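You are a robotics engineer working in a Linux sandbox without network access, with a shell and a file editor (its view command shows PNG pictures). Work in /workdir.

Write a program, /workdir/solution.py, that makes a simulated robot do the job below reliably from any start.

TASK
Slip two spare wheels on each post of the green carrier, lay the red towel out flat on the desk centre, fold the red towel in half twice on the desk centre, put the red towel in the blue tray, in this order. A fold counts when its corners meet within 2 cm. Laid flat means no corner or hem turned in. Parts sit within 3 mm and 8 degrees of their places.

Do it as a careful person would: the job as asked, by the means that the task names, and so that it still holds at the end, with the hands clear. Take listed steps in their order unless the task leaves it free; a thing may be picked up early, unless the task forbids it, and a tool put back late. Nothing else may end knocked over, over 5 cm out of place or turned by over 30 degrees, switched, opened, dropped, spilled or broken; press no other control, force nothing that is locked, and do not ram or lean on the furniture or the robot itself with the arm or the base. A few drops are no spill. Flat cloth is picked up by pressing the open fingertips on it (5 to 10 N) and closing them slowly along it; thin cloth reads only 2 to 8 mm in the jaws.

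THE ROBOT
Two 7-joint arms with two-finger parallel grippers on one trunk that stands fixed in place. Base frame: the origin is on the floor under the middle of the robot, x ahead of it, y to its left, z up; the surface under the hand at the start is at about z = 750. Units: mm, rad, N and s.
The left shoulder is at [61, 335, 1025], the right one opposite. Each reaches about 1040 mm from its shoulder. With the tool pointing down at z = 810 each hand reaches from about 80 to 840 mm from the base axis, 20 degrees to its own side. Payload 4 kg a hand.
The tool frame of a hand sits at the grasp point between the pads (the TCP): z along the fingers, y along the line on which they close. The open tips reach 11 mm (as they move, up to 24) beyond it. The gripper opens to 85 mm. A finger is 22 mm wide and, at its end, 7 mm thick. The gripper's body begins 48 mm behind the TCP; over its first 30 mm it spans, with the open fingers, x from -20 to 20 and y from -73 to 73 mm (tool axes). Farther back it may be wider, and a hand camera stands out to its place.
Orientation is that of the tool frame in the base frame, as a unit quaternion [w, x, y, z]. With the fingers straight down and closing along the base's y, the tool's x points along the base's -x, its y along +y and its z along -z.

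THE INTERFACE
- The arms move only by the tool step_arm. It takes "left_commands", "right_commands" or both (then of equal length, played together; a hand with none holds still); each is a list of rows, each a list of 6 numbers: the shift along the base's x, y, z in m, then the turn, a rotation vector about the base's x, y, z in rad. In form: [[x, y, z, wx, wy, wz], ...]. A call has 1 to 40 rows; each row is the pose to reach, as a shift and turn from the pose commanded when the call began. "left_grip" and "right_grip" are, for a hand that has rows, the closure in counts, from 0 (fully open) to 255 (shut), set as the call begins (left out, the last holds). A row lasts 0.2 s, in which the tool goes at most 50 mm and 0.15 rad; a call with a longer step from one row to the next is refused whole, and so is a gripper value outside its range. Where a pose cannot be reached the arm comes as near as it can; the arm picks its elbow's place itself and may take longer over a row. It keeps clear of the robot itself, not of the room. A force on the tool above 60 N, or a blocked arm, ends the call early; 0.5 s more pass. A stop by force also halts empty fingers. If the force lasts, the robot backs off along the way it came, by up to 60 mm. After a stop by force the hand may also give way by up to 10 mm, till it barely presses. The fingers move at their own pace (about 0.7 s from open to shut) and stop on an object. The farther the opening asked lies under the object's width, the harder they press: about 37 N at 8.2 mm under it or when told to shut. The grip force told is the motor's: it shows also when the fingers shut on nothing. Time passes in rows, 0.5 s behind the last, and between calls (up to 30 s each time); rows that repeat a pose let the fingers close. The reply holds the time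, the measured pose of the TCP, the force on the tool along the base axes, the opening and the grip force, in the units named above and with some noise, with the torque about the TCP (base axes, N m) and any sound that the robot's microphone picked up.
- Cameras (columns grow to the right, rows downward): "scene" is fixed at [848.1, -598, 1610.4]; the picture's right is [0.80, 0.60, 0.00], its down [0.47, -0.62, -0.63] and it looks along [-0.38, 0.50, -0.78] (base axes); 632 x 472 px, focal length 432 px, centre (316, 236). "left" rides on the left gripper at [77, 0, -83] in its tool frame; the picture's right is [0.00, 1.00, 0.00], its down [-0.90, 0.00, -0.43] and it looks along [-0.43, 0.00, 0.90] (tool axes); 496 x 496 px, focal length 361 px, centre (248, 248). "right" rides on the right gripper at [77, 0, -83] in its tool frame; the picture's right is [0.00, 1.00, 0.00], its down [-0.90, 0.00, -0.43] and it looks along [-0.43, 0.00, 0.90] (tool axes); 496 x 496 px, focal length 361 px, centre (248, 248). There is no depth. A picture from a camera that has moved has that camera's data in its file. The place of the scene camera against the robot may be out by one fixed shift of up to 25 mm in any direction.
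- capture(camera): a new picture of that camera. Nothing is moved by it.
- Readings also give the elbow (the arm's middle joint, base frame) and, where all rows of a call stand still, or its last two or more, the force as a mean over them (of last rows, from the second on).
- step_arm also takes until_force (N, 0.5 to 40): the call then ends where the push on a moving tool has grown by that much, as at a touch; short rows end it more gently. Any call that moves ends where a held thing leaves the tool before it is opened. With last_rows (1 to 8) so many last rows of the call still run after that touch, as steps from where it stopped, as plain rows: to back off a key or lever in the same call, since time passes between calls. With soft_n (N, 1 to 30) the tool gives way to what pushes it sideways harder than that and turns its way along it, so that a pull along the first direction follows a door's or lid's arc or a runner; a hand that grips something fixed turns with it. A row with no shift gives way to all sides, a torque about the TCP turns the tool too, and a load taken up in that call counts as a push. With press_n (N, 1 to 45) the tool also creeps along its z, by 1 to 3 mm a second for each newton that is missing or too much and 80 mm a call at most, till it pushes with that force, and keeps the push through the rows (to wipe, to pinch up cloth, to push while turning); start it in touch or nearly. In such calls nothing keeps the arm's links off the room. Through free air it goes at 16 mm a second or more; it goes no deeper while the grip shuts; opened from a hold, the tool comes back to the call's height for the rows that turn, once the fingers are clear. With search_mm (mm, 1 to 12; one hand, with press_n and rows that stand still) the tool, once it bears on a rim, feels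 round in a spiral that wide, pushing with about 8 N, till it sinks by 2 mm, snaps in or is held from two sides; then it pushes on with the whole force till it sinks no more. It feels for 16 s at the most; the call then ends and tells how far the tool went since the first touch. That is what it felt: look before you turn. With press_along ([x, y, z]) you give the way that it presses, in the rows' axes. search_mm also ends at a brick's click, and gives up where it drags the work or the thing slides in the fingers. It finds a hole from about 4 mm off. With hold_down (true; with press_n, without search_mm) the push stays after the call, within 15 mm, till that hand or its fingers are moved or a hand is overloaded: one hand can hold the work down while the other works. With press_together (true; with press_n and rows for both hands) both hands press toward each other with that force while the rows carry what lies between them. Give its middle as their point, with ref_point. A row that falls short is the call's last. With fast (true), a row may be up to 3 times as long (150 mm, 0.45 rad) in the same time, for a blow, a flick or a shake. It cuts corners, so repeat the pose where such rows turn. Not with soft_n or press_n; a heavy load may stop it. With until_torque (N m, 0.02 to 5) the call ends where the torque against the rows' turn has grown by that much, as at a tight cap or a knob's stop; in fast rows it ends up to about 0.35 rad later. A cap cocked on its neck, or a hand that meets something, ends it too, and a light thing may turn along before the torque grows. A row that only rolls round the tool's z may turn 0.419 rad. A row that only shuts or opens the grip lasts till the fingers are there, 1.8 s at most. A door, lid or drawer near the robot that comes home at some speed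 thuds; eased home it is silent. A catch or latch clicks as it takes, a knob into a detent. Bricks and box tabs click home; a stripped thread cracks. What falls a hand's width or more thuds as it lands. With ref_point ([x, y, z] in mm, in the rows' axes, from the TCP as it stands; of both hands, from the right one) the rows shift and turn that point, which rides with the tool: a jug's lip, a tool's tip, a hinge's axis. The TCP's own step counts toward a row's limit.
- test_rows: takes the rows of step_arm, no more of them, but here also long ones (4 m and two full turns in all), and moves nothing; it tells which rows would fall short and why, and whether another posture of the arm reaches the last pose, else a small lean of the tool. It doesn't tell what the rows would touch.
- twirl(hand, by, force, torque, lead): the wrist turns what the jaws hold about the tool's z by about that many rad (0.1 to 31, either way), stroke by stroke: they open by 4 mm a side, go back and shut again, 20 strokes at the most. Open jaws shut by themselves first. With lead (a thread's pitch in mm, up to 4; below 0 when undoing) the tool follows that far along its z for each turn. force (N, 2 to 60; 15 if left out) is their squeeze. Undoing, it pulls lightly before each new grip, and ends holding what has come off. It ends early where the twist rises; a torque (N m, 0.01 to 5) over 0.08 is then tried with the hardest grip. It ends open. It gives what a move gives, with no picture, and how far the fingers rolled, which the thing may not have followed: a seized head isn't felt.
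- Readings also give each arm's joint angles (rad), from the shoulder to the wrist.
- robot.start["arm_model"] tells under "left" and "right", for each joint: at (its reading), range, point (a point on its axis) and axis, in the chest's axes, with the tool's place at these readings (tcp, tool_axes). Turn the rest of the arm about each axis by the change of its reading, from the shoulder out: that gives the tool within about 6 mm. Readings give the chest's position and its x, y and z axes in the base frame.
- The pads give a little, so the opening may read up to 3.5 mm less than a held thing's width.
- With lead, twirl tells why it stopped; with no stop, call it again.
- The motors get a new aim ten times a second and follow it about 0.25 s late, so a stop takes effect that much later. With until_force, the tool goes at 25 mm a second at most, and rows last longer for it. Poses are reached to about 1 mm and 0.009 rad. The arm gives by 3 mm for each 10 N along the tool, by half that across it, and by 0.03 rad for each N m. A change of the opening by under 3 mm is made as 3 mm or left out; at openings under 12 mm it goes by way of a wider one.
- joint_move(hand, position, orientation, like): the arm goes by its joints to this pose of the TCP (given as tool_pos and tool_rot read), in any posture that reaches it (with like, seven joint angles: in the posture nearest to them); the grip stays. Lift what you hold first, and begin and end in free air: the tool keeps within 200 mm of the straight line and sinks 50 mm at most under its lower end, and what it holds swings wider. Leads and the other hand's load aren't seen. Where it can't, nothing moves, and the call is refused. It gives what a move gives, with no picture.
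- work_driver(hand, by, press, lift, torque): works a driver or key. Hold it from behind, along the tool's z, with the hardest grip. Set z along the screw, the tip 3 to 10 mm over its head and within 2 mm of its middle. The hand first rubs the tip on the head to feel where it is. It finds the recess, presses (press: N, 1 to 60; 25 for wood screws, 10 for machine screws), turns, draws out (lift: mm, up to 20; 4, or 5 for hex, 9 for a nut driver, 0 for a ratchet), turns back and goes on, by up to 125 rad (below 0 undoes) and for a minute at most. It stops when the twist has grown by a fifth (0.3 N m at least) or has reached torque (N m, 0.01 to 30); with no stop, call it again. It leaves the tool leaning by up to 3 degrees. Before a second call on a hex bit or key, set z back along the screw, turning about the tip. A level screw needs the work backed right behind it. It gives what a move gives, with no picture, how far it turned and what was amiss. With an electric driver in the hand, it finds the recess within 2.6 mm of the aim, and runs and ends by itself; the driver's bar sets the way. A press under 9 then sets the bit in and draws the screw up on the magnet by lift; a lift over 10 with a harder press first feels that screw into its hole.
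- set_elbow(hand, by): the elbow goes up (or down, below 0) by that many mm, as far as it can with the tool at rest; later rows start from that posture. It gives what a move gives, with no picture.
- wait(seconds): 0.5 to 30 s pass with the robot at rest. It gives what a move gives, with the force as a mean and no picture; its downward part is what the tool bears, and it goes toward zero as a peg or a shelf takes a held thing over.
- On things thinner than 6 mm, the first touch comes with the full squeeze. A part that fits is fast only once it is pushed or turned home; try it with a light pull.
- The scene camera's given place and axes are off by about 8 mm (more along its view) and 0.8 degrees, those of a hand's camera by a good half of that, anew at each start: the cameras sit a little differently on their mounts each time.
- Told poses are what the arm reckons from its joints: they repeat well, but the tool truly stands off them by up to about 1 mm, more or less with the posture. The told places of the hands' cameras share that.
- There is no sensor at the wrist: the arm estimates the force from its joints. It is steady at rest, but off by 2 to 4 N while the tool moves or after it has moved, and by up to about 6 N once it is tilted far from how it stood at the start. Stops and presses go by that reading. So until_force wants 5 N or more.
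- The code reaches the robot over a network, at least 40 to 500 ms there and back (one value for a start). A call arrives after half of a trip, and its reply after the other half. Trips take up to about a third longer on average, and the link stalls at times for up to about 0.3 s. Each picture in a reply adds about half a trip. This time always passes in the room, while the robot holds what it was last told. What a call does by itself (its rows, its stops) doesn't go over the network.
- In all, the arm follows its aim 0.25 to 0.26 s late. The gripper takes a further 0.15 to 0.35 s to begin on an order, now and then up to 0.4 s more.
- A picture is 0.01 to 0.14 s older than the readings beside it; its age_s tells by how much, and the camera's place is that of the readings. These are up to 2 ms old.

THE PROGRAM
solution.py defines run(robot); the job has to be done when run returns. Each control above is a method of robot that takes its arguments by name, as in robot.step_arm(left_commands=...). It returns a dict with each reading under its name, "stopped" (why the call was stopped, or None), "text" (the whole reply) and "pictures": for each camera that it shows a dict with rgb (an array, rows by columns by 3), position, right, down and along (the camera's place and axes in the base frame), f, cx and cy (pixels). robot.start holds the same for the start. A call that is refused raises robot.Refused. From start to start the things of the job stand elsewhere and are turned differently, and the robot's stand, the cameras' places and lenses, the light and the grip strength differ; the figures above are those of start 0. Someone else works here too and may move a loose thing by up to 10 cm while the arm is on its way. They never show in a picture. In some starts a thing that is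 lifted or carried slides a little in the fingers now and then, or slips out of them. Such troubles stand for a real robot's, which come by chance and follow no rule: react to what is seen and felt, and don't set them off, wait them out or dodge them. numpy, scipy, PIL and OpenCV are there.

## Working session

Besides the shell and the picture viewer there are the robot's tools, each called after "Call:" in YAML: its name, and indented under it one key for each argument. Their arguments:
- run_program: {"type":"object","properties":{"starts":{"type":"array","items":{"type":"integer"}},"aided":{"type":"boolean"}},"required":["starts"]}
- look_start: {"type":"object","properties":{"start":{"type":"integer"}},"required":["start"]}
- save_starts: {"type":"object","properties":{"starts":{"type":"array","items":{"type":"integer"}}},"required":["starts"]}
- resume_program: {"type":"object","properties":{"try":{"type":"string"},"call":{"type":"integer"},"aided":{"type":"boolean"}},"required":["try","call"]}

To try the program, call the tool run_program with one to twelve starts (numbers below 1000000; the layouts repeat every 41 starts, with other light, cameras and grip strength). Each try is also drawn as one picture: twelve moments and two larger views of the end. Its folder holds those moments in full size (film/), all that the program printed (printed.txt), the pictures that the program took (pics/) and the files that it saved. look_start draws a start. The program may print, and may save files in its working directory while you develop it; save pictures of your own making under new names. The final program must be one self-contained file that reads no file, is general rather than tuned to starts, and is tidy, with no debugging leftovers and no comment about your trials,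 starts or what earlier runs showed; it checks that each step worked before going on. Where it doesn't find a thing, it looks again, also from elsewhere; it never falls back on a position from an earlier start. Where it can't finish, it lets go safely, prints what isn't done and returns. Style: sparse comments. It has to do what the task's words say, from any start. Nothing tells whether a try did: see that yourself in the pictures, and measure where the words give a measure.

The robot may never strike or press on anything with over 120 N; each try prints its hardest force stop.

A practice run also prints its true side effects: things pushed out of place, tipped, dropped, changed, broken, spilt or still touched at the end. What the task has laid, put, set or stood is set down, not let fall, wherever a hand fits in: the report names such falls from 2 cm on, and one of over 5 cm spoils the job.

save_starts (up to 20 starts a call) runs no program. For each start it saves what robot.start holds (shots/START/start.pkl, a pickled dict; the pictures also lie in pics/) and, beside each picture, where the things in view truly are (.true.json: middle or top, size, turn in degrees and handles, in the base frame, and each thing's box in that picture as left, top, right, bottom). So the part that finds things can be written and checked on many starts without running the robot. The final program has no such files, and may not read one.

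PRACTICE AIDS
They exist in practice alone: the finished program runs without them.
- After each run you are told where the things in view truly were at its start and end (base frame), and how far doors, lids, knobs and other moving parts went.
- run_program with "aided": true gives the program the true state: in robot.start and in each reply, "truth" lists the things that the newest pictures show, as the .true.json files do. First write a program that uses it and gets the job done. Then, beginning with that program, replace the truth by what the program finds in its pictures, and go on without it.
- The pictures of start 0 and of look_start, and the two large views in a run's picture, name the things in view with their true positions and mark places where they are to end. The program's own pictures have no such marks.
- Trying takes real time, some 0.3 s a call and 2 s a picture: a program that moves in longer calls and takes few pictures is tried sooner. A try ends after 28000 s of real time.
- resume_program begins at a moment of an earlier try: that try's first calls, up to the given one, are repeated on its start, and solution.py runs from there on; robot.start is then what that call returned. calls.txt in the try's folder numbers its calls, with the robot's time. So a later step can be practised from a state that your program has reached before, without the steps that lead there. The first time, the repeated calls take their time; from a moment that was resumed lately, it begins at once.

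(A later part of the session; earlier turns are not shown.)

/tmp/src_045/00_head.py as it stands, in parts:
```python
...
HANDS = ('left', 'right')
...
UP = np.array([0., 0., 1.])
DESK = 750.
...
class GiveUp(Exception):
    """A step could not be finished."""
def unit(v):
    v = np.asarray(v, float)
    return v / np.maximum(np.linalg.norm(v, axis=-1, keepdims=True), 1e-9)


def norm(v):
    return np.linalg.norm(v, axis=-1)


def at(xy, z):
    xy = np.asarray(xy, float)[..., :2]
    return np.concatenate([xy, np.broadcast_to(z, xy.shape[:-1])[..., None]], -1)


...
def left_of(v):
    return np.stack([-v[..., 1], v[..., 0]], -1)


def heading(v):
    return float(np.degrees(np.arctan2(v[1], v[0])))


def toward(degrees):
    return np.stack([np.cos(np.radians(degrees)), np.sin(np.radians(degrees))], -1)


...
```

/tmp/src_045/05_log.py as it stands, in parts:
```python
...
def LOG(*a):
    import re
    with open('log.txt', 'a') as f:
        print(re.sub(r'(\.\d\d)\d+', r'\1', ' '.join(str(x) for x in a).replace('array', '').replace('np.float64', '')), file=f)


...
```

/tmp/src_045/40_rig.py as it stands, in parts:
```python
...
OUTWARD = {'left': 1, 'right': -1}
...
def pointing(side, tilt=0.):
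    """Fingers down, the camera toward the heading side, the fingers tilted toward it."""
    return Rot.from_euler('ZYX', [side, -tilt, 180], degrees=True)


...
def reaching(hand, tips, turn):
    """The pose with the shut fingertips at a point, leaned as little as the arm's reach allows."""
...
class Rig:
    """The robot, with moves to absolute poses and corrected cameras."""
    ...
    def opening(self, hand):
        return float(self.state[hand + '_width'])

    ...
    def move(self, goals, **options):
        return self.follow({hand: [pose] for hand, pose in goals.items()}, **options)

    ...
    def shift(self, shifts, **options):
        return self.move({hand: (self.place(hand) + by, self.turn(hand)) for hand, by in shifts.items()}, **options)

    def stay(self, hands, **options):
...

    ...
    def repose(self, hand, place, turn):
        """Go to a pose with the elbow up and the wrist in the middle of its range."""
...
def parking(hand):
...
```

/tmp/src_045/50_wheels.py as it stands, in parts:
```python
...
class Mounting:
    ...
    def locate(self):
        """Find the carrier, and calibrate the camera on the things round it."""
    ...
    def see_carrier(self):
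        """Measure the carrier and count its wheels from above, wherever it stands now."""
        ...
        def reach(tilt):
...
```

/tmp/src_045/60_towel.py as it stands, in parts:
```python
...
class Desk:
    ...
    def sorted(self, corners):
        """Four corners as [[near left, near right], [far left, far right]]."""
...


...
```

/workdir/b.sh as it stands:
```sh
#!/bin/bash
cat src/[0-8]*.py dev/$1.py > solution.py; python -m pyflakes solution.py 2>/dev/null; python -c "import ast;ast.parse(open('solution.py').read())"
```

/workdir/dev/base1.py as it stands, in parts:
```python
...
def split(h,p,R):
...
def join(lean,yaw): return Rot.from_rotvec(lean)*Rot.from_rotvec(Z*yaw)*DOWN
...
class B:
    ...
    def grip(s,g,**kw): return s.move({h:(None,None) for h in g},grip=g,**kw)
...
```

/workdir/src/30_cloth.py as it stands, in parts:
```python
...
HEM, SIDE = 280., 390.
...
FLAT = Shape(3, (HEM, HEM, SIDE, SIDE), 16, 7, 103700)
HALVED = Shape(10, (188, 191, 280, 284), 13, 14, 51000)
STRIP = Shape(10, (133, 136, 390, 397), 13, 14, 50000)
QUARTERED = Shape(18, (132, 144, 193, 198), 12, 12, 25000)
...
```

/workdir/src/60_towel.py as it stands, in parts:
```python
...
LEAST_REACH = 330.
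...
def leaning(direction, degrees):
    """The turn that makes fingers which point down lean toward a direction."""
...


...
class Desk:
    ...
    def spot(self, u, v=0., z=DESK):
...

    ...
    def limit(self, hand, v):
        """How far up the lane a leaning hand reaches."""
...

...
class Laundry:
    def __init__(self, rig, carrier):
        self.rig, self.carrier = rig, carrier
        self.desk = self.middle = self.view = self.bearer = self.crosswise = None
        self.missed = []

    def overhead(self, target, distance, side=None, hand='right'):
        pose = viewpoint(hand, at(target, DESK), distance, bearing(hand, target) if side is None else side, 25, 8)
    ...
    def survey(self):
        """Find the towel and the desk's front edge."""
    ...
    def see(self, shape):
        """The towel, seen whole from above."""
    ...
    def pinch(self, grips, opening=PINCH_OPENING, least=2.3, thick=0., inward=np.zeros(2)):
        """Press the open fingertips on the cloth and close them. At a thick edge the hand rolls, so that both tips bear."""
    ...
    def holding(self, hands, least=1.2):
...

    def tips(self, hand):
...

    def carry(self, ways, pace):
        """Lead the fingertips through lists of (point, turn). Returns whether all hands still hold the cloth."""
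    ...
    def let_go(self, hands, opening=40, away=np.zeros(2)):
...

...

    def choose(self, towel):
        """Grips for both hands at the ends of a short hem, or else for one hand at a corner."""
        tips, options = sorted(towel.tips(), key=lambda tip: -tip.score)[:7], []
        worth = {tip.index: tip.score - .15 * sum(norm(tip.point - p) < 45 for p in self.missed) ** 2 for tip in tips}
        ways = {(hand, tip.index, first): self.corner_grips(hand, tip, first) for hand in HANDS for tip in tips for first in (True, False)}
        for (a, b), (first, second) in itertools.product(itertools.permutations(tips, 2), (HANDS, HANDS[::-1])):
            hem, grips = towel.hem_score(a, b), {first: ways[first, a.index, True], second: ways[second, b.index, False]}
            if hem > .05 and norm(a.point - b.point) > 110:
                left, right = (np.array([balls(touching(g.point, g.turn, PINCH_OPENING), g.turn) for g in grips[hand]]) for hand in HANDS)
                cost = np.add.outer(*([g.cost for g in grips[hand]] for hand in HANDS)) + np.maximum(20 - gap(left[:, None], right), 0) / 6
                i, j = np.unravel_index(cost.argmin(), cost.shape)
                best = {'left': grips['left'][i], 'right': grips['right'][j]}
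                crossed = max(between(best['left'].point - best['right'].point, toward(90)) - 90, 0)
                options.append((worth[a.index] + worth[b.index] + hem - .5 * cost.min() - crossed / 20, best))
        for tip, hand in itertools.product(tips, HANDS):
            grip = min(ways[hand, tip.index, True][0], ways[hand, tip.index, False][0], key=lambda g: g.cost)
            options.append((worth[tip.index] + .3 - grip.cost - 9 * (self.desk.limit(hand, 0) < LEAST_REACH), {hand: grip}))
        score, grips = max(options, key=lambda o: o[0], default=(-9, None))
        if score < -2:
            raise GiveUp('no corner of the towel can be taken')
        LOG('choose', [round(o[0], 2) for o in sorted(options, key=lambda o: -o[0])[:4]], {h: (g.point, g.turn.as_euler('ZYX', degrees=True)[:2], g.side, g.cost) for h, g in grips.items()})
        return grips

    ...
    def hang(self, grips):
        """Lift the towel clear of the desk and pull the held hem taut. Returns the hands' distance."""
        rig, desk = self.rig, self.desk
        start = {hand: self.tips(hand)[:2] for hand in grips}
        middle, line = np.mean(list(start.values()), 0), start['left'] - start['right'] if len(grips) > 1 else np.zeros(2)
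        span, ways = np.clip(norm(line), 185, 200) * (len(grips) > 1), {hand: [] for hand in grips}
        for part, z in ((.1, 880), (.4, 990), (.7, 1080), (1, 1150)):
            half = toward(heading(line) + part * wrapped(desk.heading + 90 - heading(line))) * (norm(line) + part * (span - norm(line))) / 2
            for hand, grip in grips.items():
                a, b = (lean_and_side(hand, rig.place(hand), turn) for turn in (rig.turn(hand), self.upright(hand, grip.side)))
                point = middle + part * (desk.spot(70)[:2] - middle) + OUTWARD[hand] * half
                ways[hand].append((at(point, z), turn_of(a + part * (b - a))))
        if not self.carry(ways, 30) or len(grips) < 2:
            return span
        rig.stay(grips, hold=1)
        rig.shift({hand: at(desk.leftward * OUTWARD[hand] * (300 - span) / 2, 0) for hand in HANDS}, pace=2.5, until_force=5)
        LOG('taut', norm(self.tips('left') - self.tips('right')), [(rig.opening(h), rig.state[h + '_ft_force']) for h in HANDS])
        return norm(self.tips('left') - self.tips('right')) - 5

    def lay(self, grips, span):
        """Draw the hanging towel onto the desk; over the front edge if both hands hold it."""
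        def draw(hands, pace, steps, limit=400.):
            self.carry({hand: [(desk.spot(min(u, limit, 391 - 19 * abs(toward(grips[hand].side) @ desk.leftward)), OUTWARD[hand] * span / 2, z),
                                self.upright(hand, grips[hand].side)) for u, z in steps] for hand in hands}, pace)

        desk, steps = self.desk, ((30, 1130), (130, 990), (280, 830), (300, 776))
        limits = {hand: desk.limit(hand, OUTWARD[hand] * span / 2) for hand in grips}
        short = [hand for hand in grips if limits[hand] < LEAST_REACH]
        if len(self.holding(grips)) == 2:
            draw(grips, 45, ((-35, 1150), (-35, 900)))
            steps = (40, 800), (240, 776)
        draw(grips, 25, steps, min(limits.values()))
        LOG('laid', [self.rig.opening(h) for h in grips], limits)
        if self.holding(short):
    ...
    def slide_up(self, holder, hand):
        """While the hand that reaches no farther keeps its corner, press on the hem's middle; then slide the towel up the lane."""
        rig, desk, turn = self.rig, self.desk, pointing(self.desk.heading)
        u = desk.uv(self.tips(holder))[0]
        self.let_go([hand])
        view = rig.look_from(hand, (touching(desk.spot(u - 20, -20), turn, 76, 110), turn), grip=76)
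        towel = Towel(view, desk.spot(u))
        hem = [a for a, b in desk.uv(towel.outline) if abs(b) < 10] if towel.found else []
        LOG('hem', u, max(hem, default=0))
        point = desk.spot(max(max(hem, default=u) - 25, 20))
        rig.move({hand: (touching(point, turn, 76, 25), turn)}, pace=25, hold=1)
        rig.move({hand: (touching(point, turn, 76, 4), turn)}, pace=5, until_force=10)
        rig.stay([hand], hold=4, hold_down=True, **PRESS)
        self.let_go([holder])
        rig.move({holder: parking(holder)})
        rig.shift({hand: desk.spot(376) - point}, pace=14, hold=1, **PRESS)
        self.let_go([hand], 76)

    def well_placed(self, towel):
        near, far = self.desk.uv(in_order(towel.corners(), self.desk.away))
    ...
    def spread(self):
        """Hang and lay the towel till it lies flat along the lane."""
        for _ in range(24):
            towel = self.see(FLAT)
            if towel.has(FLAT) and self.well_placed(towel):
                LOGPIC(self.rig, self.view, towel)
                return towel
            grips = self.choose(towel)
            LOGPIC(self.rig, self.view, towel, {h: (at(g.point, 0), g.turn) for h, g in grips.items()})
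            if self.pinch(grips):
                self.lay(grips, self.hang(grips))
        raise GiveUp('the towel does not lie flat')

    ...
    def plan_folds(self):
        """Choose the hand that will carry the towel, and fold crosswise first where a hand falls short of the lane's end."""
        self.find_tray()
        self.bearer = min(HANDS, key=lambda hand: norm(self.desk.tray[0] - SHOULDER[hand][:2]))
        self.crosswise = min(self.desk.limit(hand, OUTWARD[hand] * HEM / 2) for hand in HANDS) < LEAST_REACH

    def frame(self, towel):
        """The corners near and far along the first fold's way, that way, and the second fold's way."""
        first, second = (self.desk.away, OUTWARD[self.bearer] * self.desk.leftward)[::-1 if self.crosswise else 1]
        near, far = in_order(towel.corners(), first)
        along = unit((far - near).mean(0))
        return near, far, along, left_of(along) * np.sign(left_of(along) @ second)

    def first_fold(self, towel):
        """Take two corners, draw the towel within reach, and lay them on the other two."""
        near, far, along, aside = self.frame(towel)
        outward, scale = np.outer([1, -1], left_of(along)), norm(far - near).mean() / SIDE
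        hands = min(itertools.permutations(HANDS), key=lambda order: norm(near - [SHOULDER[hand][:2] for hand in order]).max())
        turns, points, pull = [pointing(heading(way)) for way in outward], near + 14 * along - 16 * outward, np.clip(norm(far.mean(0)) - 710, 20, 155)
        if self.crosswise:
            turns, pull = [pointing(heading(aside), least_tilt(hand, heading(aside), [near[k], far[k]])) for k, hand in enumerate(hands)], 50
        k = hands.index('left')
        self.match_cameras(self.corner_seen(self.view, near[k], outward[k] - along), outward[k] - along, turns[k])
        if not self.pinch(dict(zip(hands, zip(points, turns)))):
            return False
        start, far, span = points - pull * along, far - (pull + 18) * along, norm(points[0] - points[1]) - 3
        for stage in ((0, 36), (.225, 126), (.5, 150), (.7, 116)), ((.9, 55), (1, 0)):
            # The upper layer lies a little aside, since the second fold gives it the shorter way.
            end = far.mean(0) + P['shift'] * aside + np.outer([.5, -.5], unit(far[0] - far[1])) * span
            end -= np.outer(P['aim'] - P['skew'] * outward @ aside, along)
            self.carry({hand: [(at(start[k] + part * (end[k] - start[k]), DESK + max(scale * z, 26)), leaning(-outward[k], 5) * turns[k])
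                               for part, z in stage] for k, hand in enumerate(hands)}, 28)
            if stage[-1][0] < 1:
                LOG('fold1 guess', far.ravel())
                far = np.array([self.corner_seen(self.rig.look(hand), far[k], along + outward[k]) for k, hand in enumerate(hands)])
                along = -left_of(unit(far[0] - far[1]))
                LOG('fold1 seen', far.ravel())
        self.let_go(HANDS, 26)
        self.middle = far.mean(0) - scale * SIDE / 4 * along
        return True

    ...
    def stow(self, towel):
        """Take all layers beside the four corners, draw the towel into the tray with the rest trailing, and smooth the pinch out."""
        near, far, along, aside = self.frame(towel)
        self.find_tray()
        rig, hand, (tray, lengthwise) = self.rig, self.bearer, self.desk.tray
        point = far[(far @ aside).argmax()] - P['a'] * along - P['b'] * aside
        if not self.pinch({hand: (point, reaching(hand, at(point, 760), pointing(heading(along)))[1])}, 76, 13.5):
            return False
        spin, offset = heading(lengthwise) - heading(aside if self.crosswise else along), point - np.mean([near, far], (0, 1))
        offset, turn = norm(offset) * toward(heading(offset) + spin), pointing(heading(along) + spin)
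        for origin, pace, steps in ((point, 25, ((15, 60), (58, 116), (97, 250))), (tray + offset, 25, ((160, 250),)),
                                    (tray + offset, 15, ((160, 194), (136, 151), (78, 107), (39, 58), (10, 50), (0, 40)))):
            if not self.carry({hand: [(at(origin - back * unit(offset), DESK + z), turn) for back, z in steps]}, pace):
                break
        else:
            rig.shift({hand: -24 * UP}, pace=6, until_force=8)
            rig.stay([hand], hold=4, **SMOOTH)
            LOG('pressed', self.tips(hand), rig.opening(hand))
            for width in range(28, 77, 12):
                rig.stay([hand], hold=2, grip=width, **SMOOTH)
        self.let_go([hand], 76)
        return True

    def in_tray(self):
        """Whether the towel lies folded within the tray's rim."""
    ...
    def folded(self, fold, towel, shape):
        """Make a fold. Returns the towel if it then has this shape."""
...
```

```bash
cd /workdir; python - <<'EOF'
import re
p='src/60_towel.py'; s=open(p).read()
def rep(a,b,n=1):
    global s
    assert s.count(a)==n,(a,s.count(a)); s=s.replace(a,b)
rep("        self.missed = []\n\n    def overhead","        self.missed, self.tried = [], []\n\n    def overhead")
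rep("""        score, grips = max(options, key=lambda o: o[0], default=(-9, None))
        if score < -2:
            raise GiveUp('no corner of the towel can be taken')
""","""        options = [(score - .35 * self.repeats(grips) ** 2, grips) for score, grips in options if score > -2]
        if not options:
            raise GiveUp('no corner of the towel can be taken')
        grips = max(options, key=lambda o: o[0])[1]
        self.tried.append(np.array([grip.point for grip in grips.values()]))
""")
rep("""    def choose(self, towel):
""","""    def repeats(self, grips):
        \"\"\"How often the towel has been taken at about these places before.\"\"\"
        return sum(len(points) == len(grips) and all(norm(points - grip.point).min() < 60 for grip in grips.values()) for points in self.tried)

    def choose(self, towel):
""")
rep("""        LOG('taut', norm(self.tips('left') - self.tips('right')), [(rig.opening(h), rig.state[h + '_ft_force']) for h in HANDS])
        return norm(self.tips('left') - self.tips('right')) - 5
""","""        LOG('taut', norm(self.tips('left') - self.tips('right')), [(rig.opening(h), rig.state[h + '_ft_force']) for h in HANDS])
        return norm(self.tips('left') - self.tips('right')) - 5

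    def shake_out(self, grips):
        \"\"\"Hang the towel and lay it down again. A hand that has a fold instead of a corner lets go first.\"\"\"
        rig, span = self.rig, self.hang(grips)
        thin, thick = sorted(HANDS, key=rig.opening)
        if len(self.holding(grips)) == 2 and len(self.tried) > 2 and span < 205 and rig.opening(thin) < 5.2 < 6.5 < rig.opening(thick):
            rig.stay([thick], grip=40)
            rig.move({thick: parking(thick)})
            grips, span = {thin: grips[thin]}, 0
            LOG('verdict: fold let go')
        if len(grips) == 1:
            grips = {hand: grip._replace(side=self.desk.heading + OUTWARD[hand] * (0, 45, 90)[len(self.tried) % 3]) for hand, grip in grips.items()}
            self.tried.append(self.desk.spot(385)[None, :2])
        self.lay(grips, span)
""")
rep("""        for _ in range(24):
            towel = self.see(FLAT)
""","""        self.tried = []
        for _ in range(24):
            towel = self.see(FLAT)
""")
rep("                self.lay(grips, self.hang(grips))\n","                self.shake_out(grips)\n")
rep("        self.crosswise = min(self.desk.limit(hand, OUTWARD[hand] * HEM / 2) for hand in HANDS) < LEAST_REACH\n",
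    "        self.crosswise = min(self.desk.limit(hand, OUTWARD[hand] * HEM / 2) for hand in HANDS) < LEAST_REACH or P['cross']\n")
rep("        return near, far, along, left_of(along) * np.sign(left_of(along) @ second)\n",
    "        LOG('frame', along, left_of(along) * np.sign(left_of(along) @ second))\n        return near, far, along, left_of(along) * np.sign(left_of(along) @ second)\n")
rep("norm(points[0] - points[1]) - 3\n","norm(points[0] - points[1]) - P['slack']\n")
rep("""        if not self.pinch({hand: (point, reaching(hand, at(point, 760), pointing(heading(along)))[1])}, 76, 13.5):
            return False
""","""        if not self.pinch({hand: (point, reaching(hand, at(point, 760), pointing(heading(along)))[1])}, P['w'], 13.5):
            return False
""")
rep("""        offset, turn = norm(offset) * toward(heading(offset) + spin), pointing(heading(along) + spin)
""","""        offset, turn = norm(offset) * toward(heading(offset) + spin), pointing(heading(along) + spin)
        rolled = leaning(toward(heading(aside) + spin), P['roll']) * turn
""")
rep("""            if not self.carry({hand: [(at(origin - back * unit(offset), DESK + z), turn) for back, z in steps]}, pace):
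""","""            if not self.carry({hand: [(at(origin - back * unit(offset), DESK + z), rolled if z > 30 else turn) for back, z in steps]}, pace):
""")
rep("(39, 58), (10, 50), (0, 40)))):","(39, 58), (10, 50), (0, 34), (0, 30)))):")
rep("            rig.shift({hand: -24 * UP}, pace=6, until_force=8)\n","            rig.shift({hand: -14 * UP}, pace=6, until_force=8)\n")
rep("            for width in range(28, 77, 12):\n","            for width in range(P['w'] - 48, P['w'] + 1, 12):\n")
rep("        self.let_go([hand], 76)\n        return True\n","        self.let_go([hand], P['w'])\n        return True\n")
open(p,'w').write(s)
EOF
cat > dev/r_cycle.py <<'EOF'
P = dict(a=32, b=58, aim=33, skew=3, shift=11, fore=13, over=45, back=50, slack=3, cross=False, roll=0, w=76)
FOLDS = [dict(cross=False, shift=11, slack=3, over=45), dict(cross=False, shift=5, slack=22, over=45), dict(cross=False, shift=7, slack=32, over=45),
         dict(cross=True, shift=6, slack=3, over=47), dict(cross=True, shift=6, slack=3, over=47)]


def corners_now(rig):
    return next((np.array(t['own_corners']) for t in rig.state['truth'] if t['name'] == 'red towel'), np.zeros((4, 3)))


def run(robot):
    import os
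    rng = np.random.default_rng(int.from_bytes(os.urandom(4), 'little'))
    rig = Rig(robot)
    rig.repose('left', *parking('left'))
    m = Mounting(rig)
    try:
        m.locate()
        m.see_carrier()
        self = Laundry(rig, m.carrier)
        self.survey()
        while rig.state['clock'] < 520:
            F = FOLDS[rng.integers(len(FOLDS))]
            w = int(rng.choice([76, 84]))
            P.update(F, roll=int(rng.choice([0, 25, 25])), w=w, b=w // 2 + int(rng.choice([20, 28])))
            LOG('verdict', {k: P[k] for k in ('cross', 'shift', 'slack', 'roll', 'w', 'b')})
            self.plan_folds()
            towel = self.folded(self.first_fold, self.spread(), STRIP if self.crosswise else HALVED)
            towel = towel and self.folded(self.second_fold, towel, QUARTERED)
            LOG('verdict', bool(towel and self.stow(towel) and self.in_tray()))
    except GiveUp as e:
        print('Not done:', e)
    print('END', rig.state['clock'])
EOF
cat > dev/sum.py <<'EOF'
import sys,re,ast,glob,numpy as np
run=sys.argv[1]
num=lambda l:[float(x) for x in re.findall(r'-?\d+\.?\d*',l)]
I=lambda a:str(np.round(a).astype(int).tolist()).replace(', ',',')
for s in sys.argv[2:] or sorted((f.split('start')[1] for f in glob.glob(f'/workdir/runs/{run}_start*')),key=int):
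    last=None; rounds=''; o=None; out=[]; jaws=''; seen=''
    for l in open(f'/workdir/runs/{run}_start{s}/log.txt'):
        l=l.rstrip()
        if l.startswith('  look'):
            t=ast.literal_eval(l[l.index('['):])
            if t: last=np.array(t[0][0],float)
        elif l.startswith('frame'): A=np.reshape(num(l),(2,2)); A=A/np.linalg.norm(A,axis=1)[:,None]
        elif l.startswith('choose'): rounds+='2' if "'left'" in l and "'right'" in l else ('l' if "'left'" in l else 'r')
        elif l.startswith('matched'):
            out.append(f' rounds {rounds}'); rounds=''
            if last is not None:
                P=last[:,:2]@A.T; k=np.argsort(P[:,0]); n,f=k[:2],k[2:]; f=f[np.argsort(-P[f,1])]; n=n[np.argsort(-P[n,1])]; o=[f[0],n[0],n[1],f[1]]
        elif l.startswith('pinched'): jaws=' '.join('%.0f'%x for x in num(l))
        elif 'SHORT' in l: out.append('\n'+re.sub(r'hand out of reach.*\(row \d+:','',l)[:100])
        elif l.startswith('verdict'): out.append(('\n ' if '{' in l else ' ')+l[7:130].replace("'",''))
        elif re.match('first_fold|second_fold|stow',l):
            name,ok=l.split()[:2]; v=num(l)
            if ok!='True': out.append(f'\n   {name} {ok} jaws {jaws}'); continue
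            if last is None: out.append(f'\n   {name[:4]} jaws {jaws} dims {I(v[8:12])}'); continue
            C=last[o]
            if name=='stow':
                Q=np.reshape(v[:8],(4,2)); d=np.array([Q[2]-Q[0],Q[0]-Q[1]]); d/=np.linalg.norm(d,axis=1)[:,None]; d=np.r_[d,-d]; A=d[(A@d.T).argmax(1)]
            R=(C[:,:2]-C[0,:2])@A.T; D=np.linalg.norm(R[:,None]-R,axis=2)
            if name=='first_fold': out.append(f'\n   f1 target {I(R[1])} source {I(R[2]-R[3])} jaws {jaws} dims {I(v[8:12])}')
            else: out.append(f'\n   {name[:4]} MAX {D.max():.0f} jaws {jaws} L2,L3,top {I(R[1:])} z {I(C[:,2]-750)} dims {I(v[8:12])}')
    print('==',s,''.join(out), f'\n  rounds {rounds} unfinished' if rounds else '')
EOF
./b.sh r_cycle
```

```text
(no output)
```

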